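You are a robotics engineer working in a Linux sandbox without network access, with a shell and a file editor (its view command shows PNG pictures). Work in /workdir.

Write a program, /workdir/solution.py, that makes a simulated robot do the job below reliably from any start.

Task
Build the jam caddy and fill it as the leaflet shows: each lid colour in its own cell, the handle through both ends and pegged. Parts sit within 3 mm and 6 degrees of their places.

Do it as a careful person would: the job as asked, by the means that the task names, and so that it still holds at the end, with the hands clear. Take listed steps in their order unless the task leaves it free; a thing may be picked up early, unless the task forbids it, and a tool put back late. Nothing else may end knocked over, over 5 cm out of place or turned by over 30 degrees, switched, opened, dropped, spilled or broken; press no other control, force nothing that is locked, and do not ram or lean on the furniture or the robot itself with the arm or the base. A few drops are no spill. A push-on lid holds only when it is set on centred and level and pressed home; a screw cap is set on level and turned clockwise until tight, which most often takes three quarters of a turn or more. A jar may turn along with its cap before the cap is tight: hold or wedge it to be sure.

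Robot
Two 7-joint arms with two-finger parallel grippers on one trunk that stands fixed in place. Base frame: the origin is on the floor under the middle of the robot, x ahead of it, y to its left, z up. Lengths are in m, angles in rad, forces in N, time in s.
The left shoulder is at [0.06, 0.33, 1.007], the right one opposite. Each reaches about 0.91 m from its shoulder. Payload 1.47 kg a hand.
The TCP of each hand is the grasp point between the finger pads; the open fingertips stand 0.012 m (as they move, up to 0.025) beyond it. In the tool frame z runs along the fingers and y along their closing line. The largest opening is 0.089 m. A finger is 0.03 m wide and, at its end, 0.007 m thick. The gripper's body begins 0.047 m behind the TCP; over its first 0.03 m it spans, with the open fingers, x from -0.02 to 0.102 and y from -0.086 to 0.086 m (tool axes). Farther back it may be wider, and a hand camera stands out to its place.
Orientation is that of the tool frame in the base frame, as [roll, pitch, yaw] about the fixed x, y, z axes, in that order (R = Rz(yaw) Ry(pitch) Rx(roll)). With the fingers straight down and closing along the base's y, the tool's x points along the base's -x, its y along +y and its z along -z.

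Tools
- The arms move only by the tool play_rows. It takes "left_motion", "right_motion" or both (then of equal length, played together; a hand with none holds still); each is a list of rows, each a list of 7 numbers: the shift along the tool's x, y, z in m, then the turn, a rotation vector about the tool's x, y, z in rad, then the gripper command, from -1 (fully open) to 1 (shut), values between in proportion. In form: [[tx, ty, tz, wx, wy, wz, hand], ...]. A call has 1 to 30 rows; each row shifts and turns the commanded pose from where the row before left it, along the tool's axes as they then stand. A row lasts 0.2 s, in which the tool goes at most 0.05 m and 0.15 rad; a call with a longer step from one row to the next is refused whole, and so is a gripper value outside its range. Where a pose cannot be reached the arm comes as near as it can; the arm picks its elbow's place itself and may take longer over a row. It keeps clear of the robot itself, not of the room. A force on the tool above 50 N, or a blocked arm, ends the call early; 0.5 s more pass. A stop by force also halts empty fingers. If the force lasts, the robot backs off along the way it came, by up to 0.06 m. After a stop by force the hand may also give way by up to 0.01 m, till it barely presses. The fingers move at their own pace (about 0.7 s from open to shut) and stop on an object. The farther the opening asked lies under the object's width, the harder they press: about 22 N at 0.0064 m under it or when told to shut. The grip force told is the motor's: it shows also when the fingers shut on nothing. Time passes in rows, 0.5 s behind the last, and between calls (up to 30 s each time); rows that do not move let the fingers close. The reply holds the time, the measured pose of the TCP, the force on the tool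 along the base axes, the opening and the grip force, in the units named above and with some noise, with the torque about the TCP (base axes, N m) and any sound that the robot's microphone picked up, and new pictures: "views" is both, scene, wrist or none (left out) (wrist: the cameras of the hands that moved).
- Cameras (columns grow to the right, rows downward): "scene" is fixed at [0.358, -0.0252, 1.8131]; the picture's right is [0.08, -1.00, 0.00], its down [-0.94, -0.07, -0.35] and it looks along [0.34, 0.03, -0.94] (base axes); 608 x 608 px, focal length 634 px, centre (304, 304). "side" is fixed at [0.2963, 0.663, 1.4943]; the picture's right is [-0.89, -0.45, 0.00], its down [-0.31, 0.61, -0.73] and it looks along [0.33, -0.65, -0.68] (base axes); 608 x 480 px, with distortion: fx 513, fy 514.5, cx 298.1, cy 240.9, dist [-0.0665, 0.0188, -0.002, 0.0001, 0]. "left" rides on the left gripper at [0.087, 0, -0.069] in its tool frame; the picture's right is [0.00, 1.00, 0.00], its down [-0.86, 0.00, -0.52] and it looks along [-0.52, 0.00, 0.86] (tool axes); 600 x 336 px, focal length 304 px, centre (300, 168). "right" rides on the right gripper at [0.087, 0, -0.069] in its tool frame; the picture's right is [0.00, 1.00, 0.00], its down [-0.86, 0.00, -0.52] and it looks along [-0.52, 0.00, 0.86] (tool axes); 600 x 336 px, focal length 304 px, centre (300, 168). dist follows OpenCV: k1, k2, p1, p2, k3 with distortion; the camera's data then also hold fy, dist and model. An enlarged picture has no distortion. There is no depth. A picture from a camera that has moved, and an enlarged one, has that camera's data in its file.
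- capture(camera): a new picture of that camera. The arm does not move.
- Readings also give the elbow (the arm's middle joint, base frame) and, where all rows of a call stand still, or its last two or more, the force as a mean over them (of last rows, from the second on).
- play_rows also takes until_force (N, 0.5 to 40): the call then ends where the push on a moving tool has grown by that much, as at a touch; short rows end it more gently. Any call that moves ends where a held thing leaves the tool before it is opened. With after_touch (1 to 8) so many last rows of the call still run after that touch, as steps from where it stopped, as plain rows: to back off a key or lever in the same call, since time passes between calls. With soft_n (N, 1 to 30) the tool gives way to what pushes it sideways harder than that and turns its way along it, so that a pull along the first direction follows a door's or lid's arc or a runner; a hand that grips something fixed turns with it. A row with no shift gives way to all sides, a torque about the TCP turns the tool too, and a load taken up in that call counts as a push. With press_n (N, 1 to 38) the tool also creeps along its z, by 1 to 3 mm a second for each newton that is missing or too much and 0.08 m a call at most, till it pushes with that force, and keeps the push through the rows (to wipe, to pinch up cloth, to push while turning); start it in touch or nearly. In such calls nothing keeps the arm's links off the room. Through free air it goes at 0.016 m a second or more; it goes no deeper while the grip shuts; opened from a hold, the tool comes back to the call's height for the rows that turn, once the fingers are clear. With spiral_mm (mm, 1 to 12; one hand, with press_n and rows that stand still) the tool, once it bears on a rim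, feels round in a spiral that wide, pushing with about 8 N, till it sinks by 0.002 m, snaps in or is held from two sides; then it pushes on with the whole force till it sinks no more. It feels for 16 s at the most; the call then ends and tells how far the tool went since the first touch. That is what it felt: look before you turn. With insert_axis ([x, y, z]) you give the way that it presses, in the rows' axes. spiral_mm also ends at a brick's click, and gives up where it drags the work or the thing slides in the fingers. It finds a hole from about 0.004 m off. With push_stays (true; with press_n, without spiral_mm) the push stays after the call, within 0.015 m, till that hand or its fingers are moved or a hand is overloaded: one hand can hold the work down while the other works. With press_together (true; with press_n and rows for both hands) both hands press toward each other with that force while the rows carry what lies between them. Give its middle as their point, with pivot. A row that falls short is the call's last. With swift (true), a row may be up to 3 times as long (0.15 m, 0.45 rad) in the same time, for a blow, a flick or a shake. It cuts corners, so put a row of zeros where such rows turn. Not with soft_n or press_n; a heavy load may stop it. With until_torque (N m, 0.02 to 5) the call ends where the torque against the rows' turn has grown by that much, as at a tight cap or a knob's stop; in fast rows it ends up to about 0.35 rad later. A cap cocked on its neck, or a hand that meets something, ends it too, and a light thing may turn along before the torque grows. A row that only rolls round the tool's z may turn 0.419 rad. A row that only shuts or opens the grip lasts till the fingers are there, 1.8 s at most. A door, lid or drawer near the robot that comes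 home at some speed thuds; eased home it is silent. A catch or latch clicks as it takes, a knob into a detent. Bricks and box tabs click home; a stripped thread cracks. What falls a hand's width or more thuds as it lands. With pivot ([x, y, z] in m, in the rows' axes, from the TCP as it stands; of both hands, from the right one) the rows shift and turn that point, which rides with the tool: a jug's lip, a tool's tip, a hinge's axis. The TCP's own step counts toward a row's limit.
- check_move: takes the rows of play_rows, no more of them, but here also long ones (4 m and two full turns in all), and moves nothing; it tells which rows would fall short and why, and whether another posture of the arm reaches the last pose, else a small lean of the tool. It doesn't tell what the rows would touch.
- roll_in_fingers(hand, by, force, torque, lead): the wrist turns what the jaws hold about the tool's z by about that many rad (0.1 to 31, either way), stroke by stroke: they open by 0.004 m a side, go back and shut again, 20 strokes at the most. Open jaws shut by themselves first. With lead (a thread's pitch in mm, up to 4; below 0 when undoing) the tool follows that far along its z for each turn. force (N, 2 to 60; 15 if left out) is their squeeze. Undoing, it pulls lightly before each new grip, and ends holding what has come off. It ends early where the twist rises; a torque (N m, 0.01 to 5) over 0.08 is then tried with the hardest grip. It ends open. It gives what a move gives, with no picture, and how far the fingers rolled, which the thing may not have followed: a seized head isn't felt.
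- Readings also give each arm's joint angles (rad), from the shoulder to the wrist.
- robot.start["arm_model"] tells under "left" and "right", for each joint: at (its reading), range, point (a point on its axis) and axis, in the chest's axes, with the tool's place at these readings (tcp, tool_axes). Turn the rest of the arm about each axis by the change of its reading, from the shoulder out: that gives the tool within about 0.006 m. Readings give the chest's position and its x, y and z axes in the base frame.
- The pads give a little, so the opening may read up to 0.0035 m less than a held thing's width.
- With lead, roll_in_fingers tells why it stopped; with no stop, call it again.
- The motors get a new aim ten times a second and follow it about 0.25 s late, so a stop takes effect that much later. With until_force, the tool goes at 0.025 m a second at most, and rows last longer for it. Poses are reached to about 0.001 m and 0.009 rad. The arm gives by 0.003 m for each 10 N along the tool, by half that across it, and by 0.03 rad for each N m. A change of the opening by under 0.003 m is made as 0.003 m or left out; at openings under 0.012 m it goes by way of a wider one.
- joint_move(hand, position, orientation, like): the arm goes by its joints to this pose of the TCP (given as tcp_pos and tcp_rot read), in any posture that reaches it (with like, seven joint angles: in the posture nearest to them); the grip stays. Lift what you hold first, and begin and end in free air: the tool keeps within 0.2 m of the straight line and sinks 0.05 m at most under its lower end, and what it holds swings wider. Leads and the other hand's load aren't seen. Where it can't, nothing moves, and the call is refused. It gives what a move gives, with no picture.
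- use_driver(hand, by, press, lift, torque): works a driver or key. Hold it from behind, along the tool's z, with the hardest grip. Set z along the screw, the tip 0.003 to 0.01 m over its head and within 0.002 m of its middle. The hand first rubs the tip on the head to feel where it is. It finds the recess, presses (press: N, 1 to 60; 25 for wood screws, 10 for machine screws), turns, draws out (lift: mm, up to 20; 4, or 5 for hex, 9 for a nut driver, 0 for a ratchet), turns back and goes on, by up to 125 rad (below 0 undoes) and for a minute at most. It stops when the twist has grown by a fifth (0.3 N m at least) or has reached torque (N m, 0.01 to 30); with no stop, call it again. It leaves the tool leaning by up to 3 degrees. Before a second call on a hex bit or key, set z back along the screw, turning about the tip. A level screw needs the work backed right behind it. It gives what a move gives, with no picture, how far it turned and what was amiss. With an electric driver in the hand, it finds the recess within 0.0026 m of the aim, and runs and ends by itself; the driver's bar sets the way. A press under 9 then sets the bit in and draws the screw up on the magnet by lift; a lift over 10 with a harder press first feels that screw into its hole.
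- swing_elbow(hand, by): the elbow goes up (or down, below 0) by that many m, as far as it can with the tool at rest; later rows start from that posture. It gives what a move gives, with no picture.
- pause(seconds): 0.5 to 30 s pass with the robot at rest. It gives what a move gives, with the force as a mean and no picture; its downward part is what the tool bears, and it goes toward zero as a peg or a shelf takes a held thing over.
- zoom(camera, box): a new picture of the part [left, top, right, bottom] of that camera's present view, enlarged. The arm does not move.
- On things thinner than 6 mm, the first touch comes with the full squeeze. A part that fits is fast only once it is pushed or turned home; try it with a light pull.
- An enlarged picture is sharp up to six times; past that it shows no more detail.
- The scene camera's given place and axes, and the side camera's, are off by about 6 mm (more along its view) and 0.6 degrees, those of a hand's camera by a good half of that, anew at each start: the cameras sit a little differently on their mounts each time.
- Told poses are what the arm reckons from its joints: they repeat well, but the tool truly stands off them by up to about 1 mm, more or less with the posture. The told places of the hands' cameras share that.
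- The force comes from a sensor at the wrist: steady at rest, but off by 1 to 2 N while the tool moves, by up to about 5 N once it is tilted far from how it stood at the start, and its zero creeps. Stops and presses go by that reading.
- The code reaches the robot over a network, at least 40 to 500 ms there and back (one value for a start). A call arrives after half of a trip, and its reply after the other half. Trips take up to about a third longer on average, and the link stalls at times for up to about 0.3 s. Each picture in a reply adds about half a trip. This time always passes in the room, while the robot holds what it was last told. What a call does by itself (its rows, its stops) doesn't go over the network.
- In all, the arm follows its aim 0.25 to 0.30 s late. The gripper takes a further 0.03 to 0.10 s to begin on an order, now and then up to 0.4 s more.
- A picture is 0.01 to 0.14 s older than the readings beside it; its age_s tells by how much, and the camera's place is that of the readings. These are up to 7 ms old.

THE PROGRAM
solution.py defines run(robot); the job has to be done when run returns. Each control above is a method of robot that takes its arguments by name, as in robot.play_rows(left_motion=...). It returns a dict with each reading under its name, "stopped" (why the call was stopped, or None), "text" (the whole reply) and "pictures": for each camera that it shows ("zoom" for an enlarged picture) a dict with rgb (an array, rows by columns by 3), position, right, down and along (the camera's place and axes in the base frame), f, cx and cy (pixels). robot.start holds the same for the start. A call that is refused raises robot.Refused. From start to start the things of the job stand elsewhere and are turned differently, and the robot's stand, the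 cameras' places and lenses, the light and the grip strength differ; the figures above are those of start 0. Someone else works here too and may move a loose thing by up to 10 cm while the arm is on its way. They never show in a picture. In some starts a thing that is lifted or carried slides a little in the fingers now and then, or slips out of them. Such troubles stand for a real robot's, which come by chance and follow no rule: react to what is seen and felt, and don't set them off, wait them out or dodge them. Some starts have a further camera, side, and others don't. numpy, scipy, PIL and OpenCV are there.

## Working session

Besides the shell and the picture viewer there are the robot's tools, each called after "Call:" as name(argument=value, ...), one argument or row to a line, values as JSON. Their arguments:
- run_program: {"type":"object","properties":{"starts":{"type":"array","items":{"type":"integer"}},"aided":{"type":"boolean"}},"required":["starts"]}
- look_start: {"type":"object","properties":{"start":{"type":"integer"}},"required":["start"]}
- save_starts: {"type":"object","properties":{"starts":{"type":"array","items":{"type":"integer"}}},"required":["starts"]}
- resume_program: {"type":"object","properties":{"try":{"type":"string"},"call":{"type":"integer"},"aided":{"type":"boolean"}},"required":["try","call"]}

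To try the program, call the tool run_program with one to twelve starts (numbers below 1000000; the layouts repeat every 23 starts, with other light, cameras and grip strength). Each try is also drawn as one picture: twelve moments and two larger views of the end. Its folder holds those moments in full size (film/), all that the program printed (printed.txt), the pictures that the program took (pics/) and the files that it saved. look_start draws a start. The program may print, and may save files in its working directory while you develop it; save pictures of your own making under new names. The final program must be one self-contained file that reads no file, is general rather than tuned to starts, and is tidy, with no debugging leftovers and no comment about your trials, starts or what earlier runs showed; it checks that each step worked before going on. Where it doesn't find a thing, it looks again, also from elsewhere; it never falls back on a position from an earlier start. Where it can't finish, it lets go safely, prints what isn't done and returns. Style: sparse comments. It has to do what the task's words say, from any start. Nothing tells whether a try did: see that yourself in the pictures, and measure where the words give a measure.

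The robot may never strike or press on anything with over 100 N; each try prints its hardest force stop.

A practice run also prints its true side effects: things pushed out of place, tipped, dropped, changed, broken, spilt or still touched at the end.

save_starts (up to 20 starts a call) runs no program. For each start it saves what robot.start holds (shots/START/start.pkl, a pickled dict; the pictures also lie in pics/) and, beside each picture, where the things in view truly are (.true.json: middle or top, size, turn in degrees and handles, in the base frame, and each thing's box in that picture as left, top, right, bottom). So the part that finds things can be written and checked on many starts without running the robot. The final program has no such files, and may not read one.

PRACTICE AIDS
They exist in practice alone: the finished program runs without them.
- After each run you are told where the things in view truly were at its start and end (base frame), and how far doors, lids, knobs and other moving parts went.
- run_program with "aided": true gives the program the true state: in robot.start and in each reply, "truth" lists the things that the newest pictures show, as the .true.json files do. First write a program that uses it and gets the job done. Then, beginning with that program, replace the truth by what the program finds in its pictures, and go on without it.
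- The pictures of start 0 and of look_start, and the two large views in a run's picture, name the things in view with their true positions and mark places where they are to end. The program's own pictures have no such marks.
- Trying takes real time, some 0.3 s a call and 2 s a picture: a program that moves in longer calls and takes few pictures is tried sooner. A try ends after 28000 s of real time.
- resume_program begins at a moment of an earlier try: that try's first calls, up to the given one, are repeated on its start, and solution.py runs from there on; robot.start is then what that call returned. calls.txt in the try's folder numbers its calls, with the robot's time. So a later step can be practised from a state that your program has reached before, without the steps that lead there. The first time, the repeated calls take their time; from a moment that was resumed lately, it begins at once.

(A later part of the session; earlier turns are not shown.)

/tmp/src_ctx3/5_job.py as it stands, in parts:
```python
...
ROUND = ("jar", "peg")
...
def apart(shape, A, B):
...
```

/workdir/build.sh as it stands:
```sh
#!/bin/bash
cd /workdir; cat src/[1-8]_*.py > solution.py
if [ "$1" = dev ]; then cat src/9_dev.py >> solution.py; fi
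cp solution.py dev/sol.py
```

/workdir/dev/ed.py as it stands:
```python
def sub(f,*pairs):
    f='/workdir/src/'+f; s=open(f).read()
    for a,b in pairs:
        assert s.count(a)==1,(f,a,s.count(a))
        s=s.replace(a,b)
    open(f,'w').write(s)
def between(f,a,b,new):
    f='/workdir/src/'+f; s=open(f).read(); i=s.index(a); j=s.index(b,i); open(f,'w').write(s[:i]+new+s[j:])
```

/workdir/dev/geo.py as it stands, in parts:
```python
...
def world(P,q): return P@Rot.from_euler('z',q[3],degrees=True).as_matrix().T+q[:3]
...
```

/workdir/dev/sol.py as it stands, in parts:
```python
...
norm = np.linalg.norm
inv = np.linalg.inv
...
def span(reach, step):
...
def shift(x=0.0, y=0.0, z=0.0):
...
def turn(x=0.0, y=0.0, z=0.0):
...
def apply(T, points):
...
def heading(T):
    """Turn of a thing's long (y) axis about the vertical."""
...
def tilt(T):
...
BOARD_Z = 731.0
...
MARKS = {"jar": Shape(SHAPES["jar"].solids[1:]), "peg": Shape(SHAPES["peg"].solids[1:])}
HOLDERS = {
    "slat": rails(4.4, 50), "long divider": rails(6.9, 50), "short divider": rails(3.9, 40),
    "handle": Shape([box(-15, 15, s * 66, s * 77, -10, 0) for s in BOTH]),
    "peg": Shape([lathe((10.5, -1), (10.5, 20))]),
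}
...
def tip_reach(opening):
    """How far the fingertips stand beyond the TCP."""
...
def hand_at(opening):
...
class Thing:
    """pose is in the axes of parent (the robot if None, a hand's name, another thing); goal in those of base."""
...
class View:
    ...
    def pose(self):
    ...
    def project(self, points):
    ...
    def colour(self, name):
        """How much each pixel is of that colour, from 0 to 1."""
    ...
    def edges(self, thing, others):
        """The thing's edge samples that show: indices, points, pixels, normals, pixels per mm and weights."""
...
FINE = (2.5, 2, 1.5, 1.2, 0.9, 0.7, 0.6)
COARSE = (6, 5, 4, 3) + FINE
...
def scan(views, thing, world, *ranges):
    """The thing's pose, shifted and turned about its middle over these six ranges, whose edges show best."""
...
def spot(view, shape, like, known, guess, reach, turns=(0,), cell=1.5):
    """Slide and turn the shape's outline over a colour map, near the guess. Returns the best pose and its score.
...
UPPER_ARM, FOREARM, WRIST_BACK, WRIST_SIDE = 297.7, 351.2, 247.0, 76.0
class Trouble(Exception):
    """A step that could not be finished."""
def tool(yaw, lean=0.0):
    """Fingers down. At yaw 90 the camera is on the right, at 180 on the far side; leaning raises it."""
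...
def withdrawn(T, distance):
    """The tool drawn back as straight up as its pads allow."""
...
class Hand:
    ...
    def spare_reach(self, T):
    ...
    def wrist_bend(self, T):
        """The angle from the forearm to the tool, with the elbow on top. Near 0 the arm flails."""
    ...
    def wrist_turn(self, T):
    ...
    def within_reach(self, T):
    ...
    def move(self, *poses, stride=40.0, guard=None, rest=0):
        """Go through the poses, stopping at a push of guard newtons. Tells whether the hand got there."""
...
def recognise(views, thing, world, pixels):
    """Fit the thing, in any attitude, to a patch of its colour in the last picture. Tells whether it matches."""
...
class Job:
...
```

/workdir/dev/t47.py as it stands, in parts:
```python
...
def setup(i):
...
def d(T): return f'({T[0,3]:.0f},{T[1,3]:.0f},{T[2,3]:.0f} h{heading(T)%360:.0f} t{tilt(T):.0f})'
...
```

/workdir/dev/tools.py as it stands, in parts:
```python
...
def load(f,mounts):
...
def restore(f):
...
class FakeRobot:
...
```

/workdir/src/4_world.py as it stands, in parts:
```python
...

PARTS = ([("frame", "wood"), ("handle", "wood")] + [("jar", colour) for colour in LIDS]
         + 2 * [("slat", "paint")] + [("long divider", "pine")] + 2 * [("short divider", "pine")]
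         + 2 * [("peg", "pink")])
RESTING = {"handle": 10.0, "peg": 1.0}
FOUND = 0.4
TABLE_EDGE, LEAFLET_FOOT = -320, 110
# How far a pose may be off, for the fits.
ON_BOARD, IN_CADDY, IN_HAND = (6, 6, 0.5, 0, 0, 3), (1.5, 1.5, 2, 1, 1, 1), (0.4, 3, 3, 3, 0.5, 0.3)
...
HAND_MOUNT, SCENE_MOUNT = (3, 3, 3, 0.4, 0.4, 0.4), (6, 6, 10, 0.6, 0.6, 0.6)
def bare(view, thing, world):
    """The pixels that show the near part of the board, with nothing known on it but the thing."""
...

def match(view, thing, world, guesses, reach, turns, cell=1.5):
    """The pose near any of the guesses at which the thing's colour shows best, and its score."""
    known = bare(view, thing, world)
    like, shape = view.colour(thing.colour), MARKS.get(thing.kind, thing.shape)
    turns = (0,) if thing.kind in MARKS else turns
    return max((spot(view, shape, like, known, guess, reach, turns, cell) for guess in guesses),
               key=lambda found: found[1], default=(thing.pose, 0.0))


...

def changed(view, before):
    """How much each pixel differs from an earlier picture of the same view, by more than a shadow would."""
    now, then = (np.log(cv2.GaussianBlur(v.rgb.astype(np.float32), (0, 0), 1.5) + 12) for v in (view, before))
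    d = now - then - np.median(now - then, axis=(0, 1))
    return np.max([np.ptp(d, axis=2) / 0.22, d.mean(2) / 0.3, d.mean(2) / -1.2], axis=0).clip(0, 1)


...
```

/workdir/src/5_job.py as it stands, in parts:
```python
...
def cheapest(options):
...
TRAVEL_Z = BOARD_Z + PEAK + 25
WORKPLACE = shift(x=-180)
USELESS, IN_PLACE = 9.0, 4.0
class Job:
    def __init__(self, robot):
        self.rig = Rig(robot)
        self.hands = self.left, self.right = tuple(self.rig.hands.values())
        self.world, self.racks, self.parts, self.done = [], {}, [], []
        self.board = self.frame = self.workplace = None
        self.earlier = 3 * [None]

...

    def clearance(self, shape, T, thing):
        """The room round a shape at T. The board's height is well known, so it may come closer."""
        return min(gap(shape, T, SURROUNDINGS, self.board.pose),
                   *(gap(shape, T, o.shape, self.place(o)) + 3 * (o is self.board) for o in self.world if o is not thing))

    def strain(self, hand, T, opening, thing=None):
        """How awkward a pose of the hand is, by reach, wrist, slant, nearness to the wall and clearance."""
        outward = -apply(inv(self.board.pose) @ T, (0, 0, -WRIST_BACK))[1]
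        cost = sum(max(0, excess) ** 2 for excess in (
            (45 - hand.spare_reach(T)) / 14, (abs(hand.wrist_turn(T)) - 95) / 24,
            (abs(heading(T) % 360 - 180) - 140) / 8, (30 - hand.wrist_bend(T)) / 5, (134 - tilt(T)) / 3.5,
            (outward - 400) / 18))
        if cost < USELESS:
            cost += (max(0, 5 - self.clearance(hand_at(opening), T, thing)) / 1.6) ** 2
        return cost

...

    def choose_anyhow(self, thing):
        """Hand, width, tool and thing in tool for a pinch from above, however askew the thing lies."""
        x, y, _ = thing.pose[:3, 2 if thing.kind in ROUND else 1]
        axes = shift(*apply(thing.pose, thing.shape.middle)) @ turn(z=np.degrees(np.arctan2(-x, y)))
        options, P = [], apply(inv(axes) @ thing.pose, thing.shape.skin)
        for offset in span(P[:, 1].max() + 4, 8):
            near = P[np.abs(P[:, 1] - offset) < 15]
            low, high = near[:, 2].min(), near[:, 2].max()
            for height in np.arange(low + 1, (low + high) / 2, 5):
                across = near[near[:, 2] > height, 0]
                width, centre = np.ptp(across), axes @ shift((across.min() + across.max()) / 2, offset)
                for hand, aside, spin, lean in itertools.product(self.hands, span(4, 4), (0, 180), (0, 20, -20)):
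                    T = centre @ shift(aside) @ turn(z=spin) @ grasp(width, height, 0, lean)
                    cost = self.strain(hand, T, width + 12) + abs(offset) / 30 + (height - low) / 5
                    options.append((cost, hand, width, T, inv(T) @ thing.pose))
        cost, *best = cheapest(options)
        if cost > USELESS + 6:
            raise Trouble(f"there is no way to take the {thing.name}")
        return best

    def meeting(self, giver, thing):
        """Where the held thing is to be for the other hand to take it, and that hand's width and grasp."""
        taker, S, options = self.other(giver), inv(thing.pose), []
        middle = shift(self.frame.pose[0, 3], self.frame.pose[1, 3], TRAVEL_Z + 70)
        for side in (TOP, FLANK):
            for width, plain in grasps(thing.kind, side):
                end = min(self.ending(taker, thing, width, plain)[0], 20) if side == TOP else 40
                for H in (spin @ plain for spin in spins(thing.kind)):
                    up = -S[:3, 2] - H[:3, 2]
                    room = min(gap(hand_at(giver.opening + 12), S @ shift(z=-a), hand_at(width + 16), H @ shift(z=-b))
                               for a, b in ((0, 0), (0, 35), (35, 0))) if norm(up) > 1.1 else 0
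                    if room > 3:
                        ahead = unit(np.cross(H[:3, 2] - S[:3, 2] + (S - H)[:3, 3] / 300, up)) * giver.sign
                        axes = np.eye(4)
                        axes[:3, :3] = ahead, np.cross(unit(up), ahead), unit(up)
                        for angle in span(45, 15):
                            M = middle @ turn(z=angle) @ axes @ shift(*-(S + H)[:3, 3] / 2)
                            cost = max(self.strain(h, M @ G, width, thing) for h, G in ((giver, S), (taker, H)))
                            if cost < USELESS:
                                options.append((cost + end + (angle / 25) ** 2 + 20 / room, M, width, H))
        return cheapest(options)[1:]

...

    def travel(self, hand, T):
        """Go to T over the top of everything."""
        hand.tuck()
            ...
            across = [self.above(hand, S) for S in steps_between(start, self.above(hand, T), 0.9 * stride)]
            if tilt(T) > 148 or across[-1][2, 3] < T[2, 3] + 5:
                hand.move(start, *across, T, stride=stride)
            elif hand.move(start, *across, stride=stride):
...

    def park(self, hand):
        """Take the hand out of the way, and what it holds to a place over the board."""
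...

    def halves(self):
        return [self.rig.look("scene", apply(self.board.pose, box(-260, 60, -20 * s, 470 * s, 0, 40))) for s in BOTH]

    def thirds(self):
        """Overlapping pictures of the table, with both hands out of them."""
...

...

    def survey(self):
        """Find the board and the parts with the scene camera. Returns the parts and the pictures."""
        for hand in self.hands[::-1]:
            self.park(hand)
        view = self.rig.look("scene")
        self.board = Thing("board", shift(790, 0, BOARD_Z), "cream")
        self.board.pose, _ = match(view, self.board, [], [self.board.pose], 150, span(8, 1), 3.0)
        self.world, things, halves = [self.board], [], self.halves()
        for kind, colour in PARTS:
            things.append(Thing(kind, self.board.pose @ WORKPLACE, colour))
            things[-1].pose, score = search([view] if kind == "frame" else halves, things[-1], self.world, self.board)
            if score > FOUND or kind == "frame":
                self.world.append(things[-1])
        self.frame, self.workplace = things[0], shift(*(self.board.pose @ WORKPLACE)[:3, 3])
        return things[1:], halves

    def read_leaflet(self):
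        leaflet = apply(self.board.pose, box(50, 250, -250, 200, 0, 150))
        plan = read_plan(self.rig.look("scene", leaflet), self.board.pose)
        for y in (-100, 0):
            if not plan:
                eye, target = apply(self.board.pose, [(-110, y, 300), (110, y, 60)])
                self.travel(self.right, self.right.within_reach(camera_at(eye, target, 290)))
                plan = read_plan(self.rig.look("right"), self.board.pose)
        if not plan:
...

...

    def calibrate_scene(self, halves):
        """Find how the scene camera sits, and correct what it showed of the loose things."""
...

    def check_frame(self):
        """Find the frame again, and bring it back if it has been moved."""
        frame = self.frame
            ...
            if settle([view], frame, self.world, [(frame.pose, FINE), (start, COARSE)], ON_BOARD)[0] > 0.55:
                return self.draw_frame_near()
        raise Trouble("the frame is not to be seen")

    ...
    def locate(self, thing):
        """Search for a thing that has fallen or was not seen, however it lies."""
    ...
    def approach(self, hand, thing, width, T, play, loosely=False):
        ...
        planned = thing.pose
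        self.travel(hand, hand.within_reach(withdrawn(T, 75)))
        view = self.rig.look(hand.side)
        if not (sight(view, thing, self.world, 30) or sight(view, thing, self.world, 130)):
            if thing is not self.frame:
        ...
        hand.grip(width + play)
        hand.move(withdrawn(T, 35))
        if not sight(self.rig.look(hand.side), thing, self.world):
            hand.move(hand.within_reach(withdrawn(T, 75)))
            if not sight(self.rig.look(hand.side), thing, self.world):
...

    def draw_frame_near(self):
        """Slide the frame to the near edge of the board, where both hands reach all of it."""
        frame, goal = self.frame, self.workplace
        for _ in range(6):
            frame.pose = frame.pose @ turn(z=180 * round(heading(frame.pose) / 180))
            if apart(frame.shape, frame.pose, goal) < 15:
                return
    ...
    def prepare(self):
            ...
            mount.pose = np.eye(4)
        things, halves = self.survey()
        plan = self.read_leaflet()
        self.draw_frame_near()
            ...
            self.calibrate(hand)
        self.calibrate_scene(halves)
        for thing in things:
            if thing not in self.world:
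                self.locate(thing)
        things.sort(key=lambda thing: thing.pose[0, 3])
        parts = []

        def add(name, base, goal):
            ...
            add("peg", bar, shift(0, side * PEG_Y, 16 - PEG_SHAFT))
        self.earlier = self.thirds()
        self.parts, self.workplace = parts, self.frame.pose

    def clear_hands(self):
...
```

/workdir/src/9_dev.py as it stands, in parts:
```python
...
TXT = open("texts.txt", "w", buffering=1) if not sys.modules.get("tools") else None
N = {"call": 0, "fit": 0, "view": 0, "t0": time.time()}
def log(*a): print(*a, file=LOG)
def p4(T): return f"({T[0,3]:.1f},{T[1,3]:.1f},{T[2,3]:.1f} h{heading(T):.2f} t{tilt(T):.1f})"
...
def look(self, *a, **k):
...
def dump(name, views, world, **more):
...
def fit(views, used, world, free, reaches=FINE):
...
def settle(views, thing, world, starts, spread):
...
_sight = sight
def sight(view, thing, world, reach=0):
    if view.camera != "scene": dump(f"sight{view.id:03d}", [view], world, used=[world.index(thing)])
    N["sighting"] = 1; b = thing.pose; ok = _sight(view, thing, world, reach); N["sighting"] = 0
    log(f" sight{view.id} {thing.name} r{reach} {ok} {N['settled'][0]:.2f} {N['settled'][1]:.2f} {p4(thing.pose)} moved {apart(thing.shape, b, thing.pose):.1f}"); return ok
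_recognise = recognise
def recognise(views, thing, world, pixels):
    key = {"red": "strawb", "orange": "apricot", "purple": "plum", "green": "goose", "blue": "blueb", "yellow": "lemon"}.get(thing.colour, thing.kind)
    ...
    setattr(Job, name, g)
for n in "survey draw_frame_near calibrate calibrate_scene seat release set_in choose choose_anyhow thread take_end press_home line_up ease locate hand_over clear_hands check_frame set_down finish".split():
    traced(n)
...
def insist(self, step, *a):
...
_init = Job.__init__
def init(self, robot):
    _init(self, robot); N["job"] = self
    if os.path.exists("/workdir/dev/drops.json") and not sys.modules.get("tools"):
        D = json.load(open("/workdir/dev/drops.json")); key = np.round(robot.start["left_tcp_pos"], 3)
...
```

```bash
cd /workdir && cp -r src keep/src_018 && cd dev && cat > e1.py <<'E'
from ed import *
between('4_world.py','def match(','def changed(','''def matches(view, thing, world, guesses, reach, turns, cell=1.5):
    """For each guess, the pose near it at which the thing's colour shows best, and its score."""
    known = bare(view, thing, world)
    like, shape = view.colour(thing.colour), MARKS.get(thing.kind, thing.shape)
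    return [spot(view, shape, like, known, guess, reach, (0,) if thing.kind in MARKS else turns, cell)
            for guess in guesses]


def sight(view, thing, world, reach=0):
    """Fix a loose thing's pose from one picture, if it shows within reach of where it was. Returns how well it shows."""
    before = thing.pose
    standing = tilt(before) < 0.5 and before[2, 3] < BOARD_Z + 11
    starts = [(before, COARSE[2:])]
    if reach and standing:
        turns, cell = (span(6, 2), 1.0) if reach < 50 else (span(90, 5), 2.0)
        (seen, _), = matches(view, thing, world, [before], reach, turns, cell)
        if thing.kind == "frame":
            wide, turns = span(reach + 15, 1 + reach / 60), span(reach / 4, 1 + reach / 60)
            starts.append((scan([view], thing, world, wide, wide, 0, 0, 0, turns), COARSE[2:]))
        for thing.pose in (before, seen):
            turns = 0 if thing.kind in ROUND else span(4, 1)
            starts.append((scan([view], thing, world, span(10, 1), span(18, 1.5), 0, 0, 0, turns), FINE))
        starts.append((seen, COARSE))
    share, tint = settle([view], thing, world, starts, ON_BOARD if standing else 6 * (0.7,))
    if share > (0.62 - 0.17 * tint if reach and standing else 0.45) and (tint > 0.25 or thing.kind == "frame"):
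        return share
    thing.pose = before
    return 0.0


def search(views, thing, world):
    """Look for a standing thing all over the board, by its colour and then its edges. Tells whether it shows."""
    tiles = [world[0].pose @ shift(x, y, RESTING.get(thing.kind, 0)) for x in (-190, -50) for y in range(-420, 421, 140)]
    owners = [min(views, key=lambda view: norm(view.project(T[:3, 3])[0] - view.size / 2)) for T in tiles]
    results = []
    for turns in ((0,), span(90, 10)):
        found = [(score, pose, view) for view in views for pose, score in
                 matches(view, thing, world, [T for T, owner in zip(tiles, owners) if owner is view], 80, turns, 2.0)]
        for score, thing.pose, view in sorted(found, key=lambda item: -item[0])[:6]:
            if score > 0.15 or not results:
                results.append((sight(view, thing, world, 15), thing.pose))
                if results[-1][0] > SURE:
                    return True
        share, thing.pose = max(results, key=lambda result: result[0])
        if share > LIKELY:
            return True
    return False


''')
sub('4_world.py',('''PARTS = ([("frame", "wood"), ("handle", "wood")] +''','''PARTS = ([("handle", "wood")] +'''),('FOUND = 0.4\n','SURE, LIKELY = 0.8, 0.55\n'))
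between('5_job.py','    def halves(','    def thirds(','')
between('5_job.py','    def survey(','    def read_leaflet(','''    def survey(self):
        """Find the board and the frame with the scene camera."""
        for hand in self.hands[::-1]:
            self.park(hand)
        self.board = Thing("board", shift(790, 0, BOARD_Z), "cream")
        (self.board.pose, _), = matches(self.rig.look("scene"), self.board, [], [self.board.pose], 150, span(8, 1), 3.0)
        self.frame = Thing("frame", self.board.pose, "wood")
        self.world = [self.board, self.frame]
        search(self.thirds(), self.frame, self.world)

    def find_parts(self):
        things, views = [Thing(kind, self.frame.pose, colour) for kind, colour in PARTS], self.thirds()
        for thing in things:
            if search(views, thing, self.world):
                self.world.append(thing)
        for thing in things:
            if thing not in self.world:
                self.locate(thing)
        self.racks = {t: Thing("holder", t.pose, shape=HOLDERS[t.kind]) for t in things if t.kind in HOLDERS}
        self.world += self.racks.values()
        self.earlier = views
        return sorted(things, key=lambda thing: thing.pose[0, 3])

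''')
between('5_job.py','    def calibrate_scene(','    def check_frame(','''    def calibrate_scene(self):
        """Find how the scene camera sits, and correct what it showed of the board."""
        frame, mount = self.frame, self.rig.mounts["scene"]
        view = self.rig.look("scene", apply(frame.pose, 1.3 * frame.shape.corners))
        error = shift(*(frame.pose - scan([view], frame, self.world, span(45, 1.5), span(45, 1.5), 0, 0, 0, 0))[:3, 3])
        mount.pose, self.board.pose = inv(view.told) @ error @ view.pose, error @ self.board.pose
        if fit([view], [frame], self.world, {mount: SCENE_MOUNT}, COARSE)[frame][0] < 0.6:
            raise Trouble("the frame does not match its picture")

''')
sub('5_job.py',('''        things, halves = self.survey()
''','''        self.survey()
'''),('''        self.calibrate_scene(halves)
        for thing in things:
            if thing not in self.world:
                self.locate(thing)
        things.sort(key=lambda thing: thing.pose[0, 3])
        parts = []
''','''        self.calibrate_scene()
        self.draw_frame_near()
        things, parts = self.find_parts(), []
'''),('''        self.earlier = self.thirds()
        self.parts, self.workplace = parts, self.frame.pose
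''','''        self.parts = parts
'''),('''        frame, goal = self.frame, self.workplace
''','''        frame, goal = self.frame, shift(*apply(self.board.pose, WORKPLACE))
'''),('WORKPLACE = shift(x=-180)','WORKPLACE = (-180, 0, 0)'),('self.board = self.frame = self.workplace = None','self.board = self.frame = None'),
('''        """Find the frame again, and bring it back if it has been moved."""''','''        """Find the frame again, and bring it back if it has been moved and its ends are free."""'''),
('''                return self.draw_frame_near()
''','''                if all(thing.kind != "handle" for thing in self.done):
                    self.draw_frame_near()
                return
'''))
sub('9_dev.py',('''    N["sighting"] = 1; b = thing.pose; ok = _sight(view, thing, world, reach); N["sighting"] = 0
    log(f" sight{view.id} {thing.name} r{reach} {ok} ''','''    N["sighting"] = 1; b = thing.pose; ok = _sight(view, thing, world, reach); N["sighting"] = 0
    log(f" sight{getattr(view, 'id', 0)} {thing.name} r{reach} {bool(ok)} '''),
('''_recognise = recognise
''','''_search = search
def search(views, thing, world):
    if thing.kind in ("frame", "handle") and TXT: dump(f"search_{thing.kind}", views, world, truth=N.get("truth"), start=N.get("truth0"))
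    return _search(views, thing, world)
_recognise = recognise
'''),('"survey draw','"survey find_parts draw'),('''    _init(self, robot); N["job"] = self
''','''    _init(self, robot); N["job"] = self; N["truth0"] = robot.start.get("truth")
'''))
E
python3 e1.py && cd .. && ./build.sh dev && cat dev/mkdrops.py && python3 -c "
import pickle,json
print(json.dumps(json.load(open('shots/30/pics/000_scene.true.json')) if 0 else 0))
" ; ls shots/30 shots/30/pics; ls runs/018_start15/pics | head -8 | tr '\n' ' '
```

```text
"""mkdrops.py 'start:part@row,part@row/skip,skip' ...   parts: 0,1 slats 2 long 3,4 short 5-10 jars 11 handle 12,13 pegs"""
import sys,json,pickle,glob,os
keys={}
for f in glob.glob('/workdir/shots/*/start.pkl'):
    s=pickle.load(open(f,'rb')); keys[f.split('/')[-2]]=list(s['left_tcp_pos'])+list(s['right_tcp_pos'])
plans={}
for a in sys.argv[1:]:
    n,r=a.split(':'); d,_,sk=r.partition('/')
    skip=[]
    for x in filter(None,sk.split(',')):
        lo,_,hi=x.partition('-'); skip+=range(int(lo),int(hi or lo)+1)
    plans[n]=dict(drop={x.split('@')[0]:int(x.split('@')[1]) for x in d.split(',') if x},skip=skip)
json.dump(dict(keys=keys,plans=plans),open('/workdir/dev/drops.json','w'))
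print(len(keys),len({tuple(v) for v in keys.values()}))
0
shots/30:
pics
start.pkl

shots/30/pics:
000_left.json
000_left.png
000_left.true.json
000_right.json
000_right.png
000_right.true.json
000_scene.json
000_scene.png
000_scene.true.json
000_side.json
000_side.png
000_side.true.json
000_left.json 000_left.png 000_right.json 000_right.png 000_scene.json 000_scene.png 000_side.json 000_side.png 
```

```bash
cd /workdir && grep -E "^  #(88|90|95|97|10[0-9]) " runs/018_start29/log.txt | cut -c1-130; grep -A14 -m1 "791.9,-370.8" runs/018_start29/log.txt | cut -c1-130 | tail -9; grep -h "^#90 " -A3 runs/018_start29/texts.txt | cut -c1-400; for d in runs/01[678]*; do grep -H -E "r130 True" $d/log.txt | sed -E 's/runs.//; s/.log.txt//; s/\(.*\)//' ; done
```

```text
  #88 play_ r (797.5,-290.5,795.9 h82.65 t160.0) w27.6 F[0.  1.  0.2] sp0 j7 1.6 ey-347   
  #90 play_ r (797.9,-291.6,795.9 h82.65 t160.0) w27.6 F[0.1 0.5 0.1] sp-0 j7 1.6 ey-348 6  
  #95 play_ r (794.3,-292.1,803.9 h82.64 t160.2) w27.6 F[0.  0.1 0.3] sp-0 j7 1.6 ey-348   
  #97 play_ r (795.4,-292.7,781.9 h82.60 t160.2) w27.6 F[-0.2  0.2  0.2] sp-0 j7 1.6 ey-347 6  
  #101 play_ r (775.7,-294.3,835.8 h82.44 t160.0) w27.6 F[-0.01  0.21  0.12] sp15 j7 1.6 ey-367   
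  #102 play_ r (794.3,-291.6,803.0 h82.35 t160.0) w27.6 F[-0.1 -0.1  0.2] sp1 j7 1.6 ey-352   
  #104 play_ r (795.7,-291.6,782.4 h82.32 t159.9) w27.6 F[-0.1  0.2  0.2] sp0 j7 1.6 ey-349 6  
  #105 play_ r (775.9,-293.4,832.6 h82.31 t160.0) w27.6 F[0.1 0.1 0.1] sp18 j7 1.6 ey-372   
  #106 play_ r (775.9,-293.4,832.4 h82.33 t160.0) w35.5 F[0.06 0.19 0.06] sp18 j7 1.6 ey-372   
  #107 play_ r (766.1,-292.7,912.3 h82.33 t160.0) w35.5 F[-0.1  0.1 -0.2] sp16 j7 1.7 ey-370 10  
  #108 play_ r (399.9,-150.5,907.5 h-89.87 t179.9) w35.5 F[-0.2  0.1 -0.1] sp307 j7 -1.3 ey-276   
  #109 joint r (399.7,-150.0,849.8 h-89.87 t179.8) w35.5 F[-0.2  0.1  0.1] sp327 j7 -1.1 ey-318   
  #137 play_ r (787.7,-369.2,792.1 h-98.03 t171.8) w31.7 F[0.2 0.  0.2] sp30 j7 -1.6 ey-328   
 sight45 handle r0 True 0.87 0.93 (807.8,-276.7,732.3 h-7.24 t3.0) moved 1.2
  #139 play_ r (792.4,-370.8,758.8 h-98.03 t171.7) w31.7 F[0.  0.1 1.8] sp26 j7 -1.6 ey-331 6  
  #140 play_ r (792.3,-370.8,758.5 h-98.03 t171.7) w16.1 F[-0.5   0.23  2.16] sp26 j7 -1.6 ey-331   
  #141 play_ r (792.6,-370.3,782.5 h-98.03 t171.7) w16.1 F[ 0.   0.1 -0.4] sp26 j7 -1.6 ey-331 12  
  #142 play_ r (791.8,-370.3,831.8 h-98.01 t171.7) w16.1 F[ 0.3  0.5 -0.1] sp24 j7 -1.6 ey-331   
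  #143 play_ r (621.9,-310.6,856.6 h-90.10 t179.6) w16.1 F[0.2 0.1 0.2] sp154 j7 -1.6 ey-307   
 settle handle 0.89 0.97 d[ 0.04 -1.11  1.8   0.37 -0.02  0.21]
 fit6 frame 0.95/1255.5 d[-0.61 -0.42  0.04 -0.   -0.    0.21] handle 0.97/498.9470562748477 d[-0.48  1.56 -2.48  0.52  0.3  -0.3 
#90 ['right hand out of reach, approached as far as the arm can', "right joints allow a turn about the tool's z of"] clock: 166.3
left_tcp_pos: [0.5338, 0.1421, 0.968]
left_tcp_rot: [3.022, 0.312, 2.023]
left_ft_force: [-0.9, 0.2, 1.3]
017_start9: sight16 frame r130 True 0.85 0.40  moved 59.8
018_start15: sight20 long divider r130 True 0.85 0.71  moved 119.8
018_start25: sight8 frame r130 True 0.77 0.60  moved 83.2
018_start27: sight24 purple jar r130 True 0.90 0.89  moved 63.5
```

```bash
cd /workdir/dev && cat > e2.py <<'E'
from ed import *
between('5_job.py','    def choose_anyhow(','    def meeting(','''    def choose_anyhow(self, thing):
        """Hand, width, tool and thing in tool for a pinch from above, however askew or far off the thing lies."""
        x, y, _ = thing.pose[:3, 2 if thing.kind in ROUND else 1]
        axes = shift(*apply(thing.pose, thing.shape.middle)) @ turn(z=np.degrees(np.arctan2(-x, y)))
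        options, skin = [], apply(inv(axes) @ thing.pose, thing.shape.skin)
        for offset, spin, roll, lean in itertools.product(span(skin[:, 1].max() + 4, 8), range(0, 360, 90),
                                                          (0, 15, -15), span(40, 20)):
            centre = shift(y=offset) @ turn(z=spin)
            near = apply(inv(centre), skin)
            near = near[np.abs(near[:, 1]) < 15]
            for height in np.arange(near[:, 2].min() + 1, near[:, 2].mean(), 5) if len(near) else ():
                tip = centre @ shift(z=height + 15.5 * np.sin(np.radians(abs(lean))) + abs(roll) / 3)
                tip = tip @ turn(y=roll) @ tool(90, lean)
                P = apply(inv(tip), skin)
                within = P[(np.abs(P[:, 0]) < 13) & (P[:, 2] < -2.5), 1]
                touched = P[(np.abs(P[:, 0]) < 18) & (P[:, 2] < 2), 1]
                if len(within) and np.ptp(touched) - 2 < np.ptp(within) < 65:
                    width, middle = np.ptp(within), (within.min() + within.max()) / 2
                    cost = (abs(offset) / 30 + (height - near[:, 2].min()) / 5 + (lean / 30) ** 2 + abs(roll) / 8
                            + spin % 180 / 45)
                    options += [(cost + abs(aside) / 8, width, axes @ tip @ shift(0, middle + aside, -tip_reach(width)))
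                                for aside in span(4, 4)]
        best = (USELESS + 6,)
        for (cost, width, T), hand in itertools.product(sorted(options, key=lambda option: option[0]), self.hands):
            if cost < best[0]:
                best = cheapest([best, (cost + self.strain(hand, T, width + 12), hand, width, T, inv(T) @ thing.pose)])
        if len(best) == 1:
            raise Trouble(f"there is no way to take the {thing.name}")
        return best[1:]

''')
sub('5_job.py',('''            (45 - hand.spare_reach(T)) / 14, (abs(hand.wrist_turn(T)) - 95) / 24,
            (abs(heading(T) % 360 - 180) - 140) / 8, (30 - hand.wrist_bend(T)) / 5, (134 - tilt(T)) / 3.5,
            (outward - 400) / 18))''','''            (45 - spare) / 14, (14 - spare) / 2, (abs(hand.wrist_turn(T)) - 95) / 24,
            (abs(heading(T) % 360 - 180) - 140) / 8, (30 - hand.wrist_bend(T)) / 5, (134 - tilt(T)) / 3.5,
            (outward - 400) / 18))'''),
('''        outward = -apply(inv(self.board.pose) @ T, (0, 0, -WRIST_BACK))[1]
''','''        spare, outward = hand.spare_reach(T), -apply(inv(self.board.pose) @ T, (0, 0, -WRIST_BACK))[1]
'''),
('''            if tilt(T) > 148 or across[-1][2, 3] < T[2, 3] + 5:
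''','''            roomy = tilt(T) > 148 and self.clearance(hand_at(hand.opening), T, hand.load) > 12
            if roomy or across[-1][2, 3] < T[2, 3] + 5:
'''),
('''        self.travel(hand, hand.within_reach(withdrawn(T, 75)))
        view = self.rig.look(hand.side)
''','''        posts = [hand.within_reach(withdrawn(T, distance)) for distance in range(75, 176, 20)]
        self.travel(hand, next((S for S in posts if self.clearance(hand_at(hand.opening), S, None) > 8), posts[-1]))
        view = self.rig.look(hand.side)
'''),
('''        hand.move(withdrawn(T, 35))
        if not sight(self.rig.look(hand.side), thing, self.world):
''','''        hand.move(withdrawn(T, 35), guard=None if self.roomy(hand, withdrawn(T, 35)) else 6)
        if not sight(self.rig.look(hand.side), thing, self.world):
'''))
sub('5_job.py',('''            roomy = tilt(T) > 148 and self.clearance(hand_at(hand.opening), T, hand.load) > 12
            if roomy or across[-1][2, 3] < T[2, 3] + 5:
''','''            if self.roomy(hand, T) or across[-1][2, 3] < T[2, 3] + 5:
'''),('''    def travel(self''','''    def roomy(self, hand, T):
        """Whether the hand can come down to T without feeling its way."""
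        return tilt(T) > 148 and self.clearance(hand_at(hand.opening), T, hand.load) > 10

    def travel(self'''),
('''next((S for S in posts if self.clearance(hand_at(hand.opening), S, None) > 8), posts[-1]))''','''next((S for S in posts if self.clearance(hand_at(hand.opening), S) > 10), posts[-1]))'''),
('def clearance(self, shape, T, thing):','def clearance(self, shape, T, thing=None):'),
('''    def draw_frame_near(self):''','''    def draw_frame_near(self, tolerance=13):'''),('apart(frame.shape, frame.pose, goal) < 15','apart(frame.shape, frame.pose, goal) < tolerance'),
('''                    self.draw_frame_near()
                return
''','''                    self.draw_frame_near(20)
                return
'''))
E
python3 e2.py && cd .. && ./build.sh dev && cat dev/t47.py && head -30 dev/cases.py
```

```text
from t41 import *
from multiprocessing import Pool
def setup(i):
    V,t,W,ref,p,tr=load_case(i); t.pose=pickle.load(open(f'/tmp/pose{i}.pkl','rb'))
    job=Job(FakeRobot(0)); job.world=W+[t]; job.board=W[0]; job.frame=f=[o for o in W if o.kind=='frame'][0]; t.base=f
    t.goal={'slat':shift(-SLAT_X,0,8),'long divider':shift(z=8),'handle':shift(z=HOLE_Z-8),'peg':shift(0,PEG_Y,HOLE_Z-14)}.get(t.kind)
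    if t.kind=='jar':
        t.goal=[g for g in [shift((2*r-1)*CELL_X,(c-1)*CELL_Y,8) for r in (0,1) for c in range(3)] if all(o.parent is None or o.kind!='jar' or norm((o.pose-g)[:3,3])>20 for o in W)][0]
    for h in job.hands: h.pose=h.aim=shift(400,150*h.sign,850)@tool(180-90*h.sign)
    return job,t
def d(T): return f'({T[0,3]:.0f},{T[1,3]:.0f},{T[2,3]:.0f} h{heading(T)%360:.0f} t{tilt(T):.0f})'
def one(i):
    job,t=setup(i); t0=time.time(); out=f'{i} {t.name[:6]} t{tilt(t.pose):.0f}: '
    c=job.choose(t)
    if not c:
        try: h,w,T,held=job.choose_anyhow(t)
        except Trouble as e: return out+'NO WAY'
        out+=f'ANY {h.side[0]} w{w:.0f} {d(T)} c{job.strain(h,T,w+12):.1f}'
        h.pose=h.aim=T; h.opening=w; h.hold(t,held); job.park=lambda h:0; job.release=lambda *a:0; job.lose=lambda *a:0; h.move=lambda *a,**k:0; L=[]; job.travel=lambda h,T:L.append(T)
        job.set_down(h); return out+f' -> {d(L[0])} {time.time()-t0:.0f}s'
    h,w,T,held=c; out+=f'{h.side[0]} w{w:.0f} {d(T)} c{job.strain(h,T,w+16,t):.1f}'; h.opening=w; h.hold(t,held)
    for _ in range(4):
        cost,_,_=job.ending(h,t,w,inv(t.pose))
        if cost<USELESS+5: out+=f' end{cost:.1f}'; break
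        m=job.meeting(h,t)
        if not m: out+=' NO MEETING'; break
        M,w,H=m; out+=f' > w{w:.0f} t{tilt(M@inv(t.pose)):.0f}/{tilt(M@H):.0f}'; h.load=None; h=job.other(h); h.opening=w; h.hold(t,inv(H))
    return out+f' {time.time()-t0:.0f}s'
if __name__=='__main__':
  with Pool(2) as P:
    for r in P.imap(one,list(map(int,sys.argv[1:])) or range(len(C))): print(r,flush=True)
from tools import *
import glob,re,json,os
def pic(f,mount):
    p=json.load(open(f[:-4]+'.json')); p['rgb']=cv2.imread(f)[...,::-1].copy(); return View('scene',p,mount,{})
def reference(run,v):
    """composite of halves and frame zoom, warped to v"""
    Z=sorted(glob.glob(f'/workdir/runs/{run}/pics/*_zoom.png')); S=sorted(glob.glob(f'/workdir/runs/{run}/pics/*_scene.png'))
    first=[z for z in Z if json.load(open(z[:-4]+'.json'))['position']==json.load(open(Z[0][:-4]+'.json'))['position']]
    k=7 if run.endswith('start9') else 4
    out=np.zeros_like(v.rgb)
    for f in [S[1]]+first[k-4:k-2]+[first[k-1]]:
        r=pic(f,v.mount); s=v.f/r.f; M=np.array([[s,0,v.centre[0]-s*r.centre[0]],[0,s,v.centre[1]-s*r.centre[1]]])
        im=cv2.warpAffine(r.rgb,M,v.rgb.shape[1::-1],flags=cv2.INTER_CUBIC); m=cv2.erode(cv2.warpAffine(np.ones(r.rgb.shape[:2],np.uint8),M,v.rgb.shape[1::-1],flags=cv2.INTER_NEAREST),np.ones((7,7),np.uint8))>0
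        out[m]=im[m]
    return out
def cases(pat='017'):
    for d in sorted(glob.glob(f'/workdir/runs/{pat}_start*')):
        run=d.split('/')[-1]; L=open(d+'/log.txt').read().split('\n'); seen={}
        for i,l in enumerate(L):
            m=re.match(r' carve(\d+) (.*) at \[(.*?)\]',l)
            if m and L[i-1].startswith('  truth ['):
                T=eval(L[i-1][8:]); c=np.array(m[3].split(),float)
                for t in T:
                    p=np.array(t[0])*1000
                    if p[2]>700 and norm(p[:2]-c[:2])<125:
                        key=(m[2],tuple(p.round(-1)))
                        if key not in seen or norm(p[:2]-c[:2])<seen[key][0]-30: seen[key]=(norm(p[:2]-c[:2]),run,int(m[1]),m[2],p,t[1:])
        for v in seen.values():
            V,U,W,_,_=restore(f'/workdir/runs/{v[1]}/carve{v[2]:03d}.pkl')
            if not any(o.name==v[3] and o is not U[0] and norm(apply(V[0].place(o),o.shape.middle)-v[4])<12 for o in W): yield v[1:]
```

```bash
cd /workdir/dev && ls /tmp/pose*.pkl | wc -l && cat > t51.py <<'E'
from t47 import *
def two(a):
    run,n=a; V,U,W,_,_=restore(f'/workdir/runs/{run}/carve{n:03d}.pkl'); t=U[0]; px=pickle.load(open(f'/workdir/runs/{run}/carve{n:03d}.pkl','rb'))['pixels']
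    recognise(V,t,W[:-1],px); job=Job(FakeRobot(0)); job.world=W; job.board=W[0]; job.frame=W[1]; t0=time.time()
    try: h,w,T,held=job.choose_anyhow(t)
    except Trouble: return f'{a} NO WAY'
    return f'{a} {t.name} {apply(t.pose,t.shape.middle).round()} {h.side[0]} w{w:.0f} {d(T)} c{job.strain(h,T,w+12):.1f} sp{h.spare_reach(T):.0f} mid in tool {apply(held,t.shape.middle).round()} {time.time()-t0:.0f}s'
def anyh(i):
    job,t=setup(i); t0=time.time()
    try: h,w,T,held=job.choose_anyhow(t)
    except Trouble: return f'{i} {t.name} NO WAY'
    return f'{i} {t.name[:6]} {h.side[0]} w{w:.0f} {d(T)} c{job.strain(h,T,w+12):.1f} {apply(held,t.shape.middle).round()} {time.time()-t0:.0f}s'
if __name__=='__main__':
  with Pool(2) as P:
    for r in P.imap(two,[('018_start29',29),('018_start29',94),('018_start33',47),('018_start33',80),('018_start33',91),('018_start33',102),('018_start25',87),('018_start25',98),('018_start27',55)]): print(r,flush=True)
    for r in P.imap(anyh,range(len(C))): print(r,flush=True)
E
timeout 550 python3 t51.py 2>&1 | grep -v -E "^(choose| carve|  truth|   ->|TROUBLE)" | sed -E 's/ +/ /g'
```

```text
34
multiprocessing.pool.RemoteTraceback: 
"""
Traceback (most recent call last):
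 File "/workdir/dev/t51.py", line 4, in two
 recognise(V,t,W[:-1],px); job=Job(FakeRobot(0)); job.world=W; job.board=W[0]; job.frame=W[1]; t0=time.time()
 ~~~~~~~~~^^^^^^^^^^^^^^^
 File "/workdir/dev/sol.py", line 1836, in recognise
 n = max(v.id for v in views); dump(f"carve{n:03d}", views, world + [thing], used=[len(world)], pixels=pixels)
 File "/workdir/dev/sol.py", line 1836, in <genexpr>
 n = max(v.id for v in views); dump(f"carve{n:03d}", views, world + [thing], used=[len(world)], pixels=pixels)
 ^^^^
AttributeError: 'View' object has no attribute 'id'
"""

The above exception was the direct cause of the following exception:

Traceback (most recent call last):
 File "/workdir/dev/t51.py", line 15, in <module>
 for r in P.imap(two,[('018_start29',29),('018_start29',94),('018_start33',47),('018_start33',80),('018_start33',91),('018_start33',102),('018_start25',87),('018_start25',98),('018_start27',55)]): print(r,flush=True)
 ~~~~~~^^^^^^^^^^^^^^^^^^^^^^^^^^^^^^^^^^^^^^^^^^^^^^^^^^^^^^^^^^^^^^^^^^^^^^^^^^^^^^^^^^^^^^^^^^^^^^^^^^^^^^^^^^^^^^^^^^^^^^^^^^^^^^^^^^^^^^^^^^^^^^^^^^^^^^^^^^^^^^^^^^^^^^^^^^^^^^^^^^^
AttributeError: 'View' object has no attribute 'id'
```

```bash
cd /workdir/dev && sed -i 's/^from t47 import \*/from t47 import *\nimport sol; recognise=sol._recognise/' t51.py && timeout 550 python3 t51.py 2>&1 | grep -v -E "^(choose| carve|  truth|   ->|TROUBLE| fit| settle)" | sed -E 's/ +/ /g' | cut -c1-150
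```

```text
multiprocessing.pool.RemoteTraceback: 
"""
Traceback (most recent call last):
 File "/workdir/dev/t51.py", line 5, in two
 recognise(V,t,W[:-1],px); job=Job(FakeRobot(0)); job.world=W; job.board=W[0]; job.frame=W[1]; t0=time.time()
 ~~~~~~~~~^^^^^^^^^^^^^^^
 File "/workdir/dev/sol.py", line 973, in recognise
 judge(plainest(views, thing, world, rolled))
 ~~~~~^^^^^^^^^^^^^^^^^^^^^^^^^^^^^^^^^^^^^^^
 File "/workdir/dev/sol.py", line 956, in judge
 share, weight = fit(views, [thing], world, {thing: (10, 10, 10, 15, 15, 15)}, COARSE)[thing]
 ~~~^^^^^^^^^^^^^^^^^^^^^^^^^^^^^^^^^^^^^^^^^^^^^^^^^^^^^^^^^^^^^^^^^^
 File "/workdir/dev/sol.py", line 1809, in fit
 free=[(("thing", world.index(k)) if isinstance(k, Thing) else ("view", views.index(k)) if isinstance(k, View) else ("mount", [v.camera for v in views
 ~~~~~~~~~~~^^^
ValueError: <sol.Thing object at 0x7ff4b8149ef0> is not in list
"""

The above exception was the direct cause of the following exception:

Traceback (most recent call last):
 File "/workdir/dev/t51.py", line 16, in <module>
 for r in P.imap(two,[('018_start29',29),('018_start29',94),('018_start33',47),('018_start33',80),('018_start33',91),('018_start33',102),('018_start25
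 ~~~~~~^^^^^^^^^^^^^^^^^^^^^^^^^^^^^^^^^^^^^^^^^^^^^^^^^^^^^^^^^^^^^^^^^^^^^^^^^^^^^^^^^^^^^^^^^^^^^^^^^^^^^^^^^^^^^^^^^^^^^^^^^^^^^^^^^^^^^^^^^^^^^^^
ValueError: <sol.Thing object at 0x7ff4b8149ef0> is not in list
```

```bash
cd /workdir/dev && sed -i 's/recognise=sol._recognise/recognise=sol._recognise; sol.QUIET[0]=1/' t51.py && timeout 550 python3 t51.py 2>&1 | grep -v -E "^(choose| carve|  truth|   ->|TROUBLE| fit| settle)" | sed -E 's/ +/ /g' | cut -c1-150
```

```text
('018_start29', 29) handle [ 807. -277. 740.] r w14 (801,-276,767 h262 t165) c0.1 sp42 mid in tool [-0. -1. 28.] 0s
('018_start29', 94) peg [689. 137. 738.] l w40 (693,136,755 h246 t180) c3.5 sp63 mid in tool [ 0. -4. 18.] 3s
('018_start33', 47) peg [602. 131. 738.] l w14 (618,126,757 h147 t180) c3.1 sp131 mid in tool [-16. 4. 19.] 3s
('018_start33', 80) peg [806. 44. 738.] l w12 (789,38,765 h222 t138) c1.0 sp33 mid in tool [-6. -0. 32.] 0s
('018_start33', 91) peg [811. 40. 739.] l w14 (789,31,761 h202 t140) c1.1 sp32 mid in tool [ 4. -0. 32.] 0s
('018_start33', 102) NO WAY
('018_start25', 87) short divider [756. 284. 741.] l w33 (757,228,757 h91 t180) c3.1 sp21 mid in tool [-56. 0. 15.] 2s
('018_start25', 98) short divider [764. 280. 736.] l w34 (761,224,758 h266 t180) c4.2 sp16 mid in tool [56. -0. 23.] 1s
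('018_start27', 55) orange jar [ 573. -522. 744.] r w46 (574,-498,749 h267 t160) c0.0 sp199 mid in tool [-21. 0. 13.] 0s
0 slat l w7 (573,383,758 h93 t180) c0.0 [72. 0. 9.] 2s
1 slat l w7 (618,244,760 h92 t180) c0.0 [-8. 0. 9.] 1s
2 long d l w34 (707,145,756 h109 t180) c0.0 [24. -0. 19.] 0s
3 purple l w58 (580,-101,767 h290 t165) c9.3 [ 0. 0. -2.] 43s
4 orange r w46 (601,-427,765 h156 t180) c0.1 [-0. -0. 4.] 1s
5 red ja r w46 (702,-262,755 h147 t180) c0.0 [-0. -0. 1.] 0s
6 purple r w46 (677,-217,759 h249 t160) c0.0 [-15. 0. 4.] 1s
7 handle r w14 (791,-308,767 h99 t165) c0.3 [-0. 0. 27.] 0s
8 peg l w14 (600,149,782 h236 t160) c0.0 [-7. -0. 28.] 0s
9 peg l w14 (602,16,769 h300 t160) c9.1 [-23. 0. 17.] 9s
10 handle r w16 (767,-328,761 h122 t160) c0.0 [ 1. 0. 23.] 0s
11 peg l w13 (629,150,759 h240 t160) c1.8 [-15. -0. 30.] 3s
12 peg l w4 (575,-48,774 h176 t160) c11.3 [24. 0. 20.] 8s
13 handle r w16 (798,-355,762 h140 t160) c0.0 [ 1. -0. 23.] 0s
14 peg l w14 (640,59,877 h84 t140) c0.0 [12. 0. 23.] 1s
15 peg l w13 (784,143,761 h164 t160) c0.0 [ 0. 0. 24.] 0s
16 peg r w14 (641,95,764 h165 t140) c3.0 [ 6. 0. 18.] 5s
17 handle r w16 (757,-241,775 h263 t160) c0.2 [ 1. -0. 23.] 0s
18 peg l w12 (579,154,758 h267 t160) c5.6 [-0. 0. 24.] 5s
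19 peg l w14 (681,156,756 h248 t180) c0.8 [ 8. -0. 19.] 0s
20 slat l w34 (682,83,764 h187 t180) c0.1 [-32. -0. 21.] 0s
21 slat l w7 (613,431,757 h271 t180) c0.4 [-72. -0. 9.] 3s
22 long d l w20 (692,292,769 h90 t155) c4.0 [-76. -2. 1.] 8s
23 slat l w26 (586,194,757 h135 t180) c0.0 [88. -0. 11.] 2s
24 slat l w26 (535,-32,772 h100 t180) c0.0 [-0. 0. 5.] 1s
25 long d l w12 (684,204,758 h102 t180) c0.0 [ 0. -0. 9.] 0s
26 slat l w7 (605,305,758 h267 t180) c0.0 [-72. -0. 9.] 2s
27 slat r w34 (552,72,780 h255 t180) c0.0 [ 8. -0. 18.] 0s
28 long d r w14 (605,-71,768 h299 t180) c0.1 [-0. -1. 13.] 0s
29 yellow r w46 (586,-258,758 h103 t160) c0.0 [15. -0. 4.] 0s
30 purple r w46 (679,-292,758 h120 t160) c0.0 [-16. 0. 3.] 0s
31 red ja r w59 (570,-227,752 h109 t180) c0.0 [ 0. -0. -2.] 1s
32 red ja l w46 (525,-195,759 h199 t160) c0.0 [28. 0. 15.] 1s
33 yellow r w46 (596,-279,758 h98 t160) c0.1 [-16. -0. 3.] 0s
```

```bash
cd /workdir && mv dev/drops.json dev/drops.old.json && cat >> src/9_dev.py <<'E'
_run = Job.run
def run2(self):
    if os.path.exists("/workdir/dev/prepare_only"):
        try: self.insist(self.prepare)
        except Exception as e: print("FAILED", e); log(traceback.format_exc()[-900:])
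        return
    return _run(self)
Job.run = run2
_find = Job.find_parts
def find2(self):
    r = _find(self)
    T = N.get("truth0") or []; T = T.get("things", T) if isinstance(T, dict) else T
    log("PARTS board", p4(self.board.pose), "frame", p4(self.frame.pose), [(t["name"], t.get("centre")) for t in T if "caddy" in t["name"] or "frame" in t["name"]][:1], " ".join(f"{t.name[:3]}({t.pose[0,3]-self.board.pose[0,3]:.0f},{t.pose[1,3]-self.board.pose[1,3]:.0f})" for t in r))
    return r
Job.find_parts = find2
E
touch dev/prepare_only; ./build.sh dev
```

```text
(no output)
```

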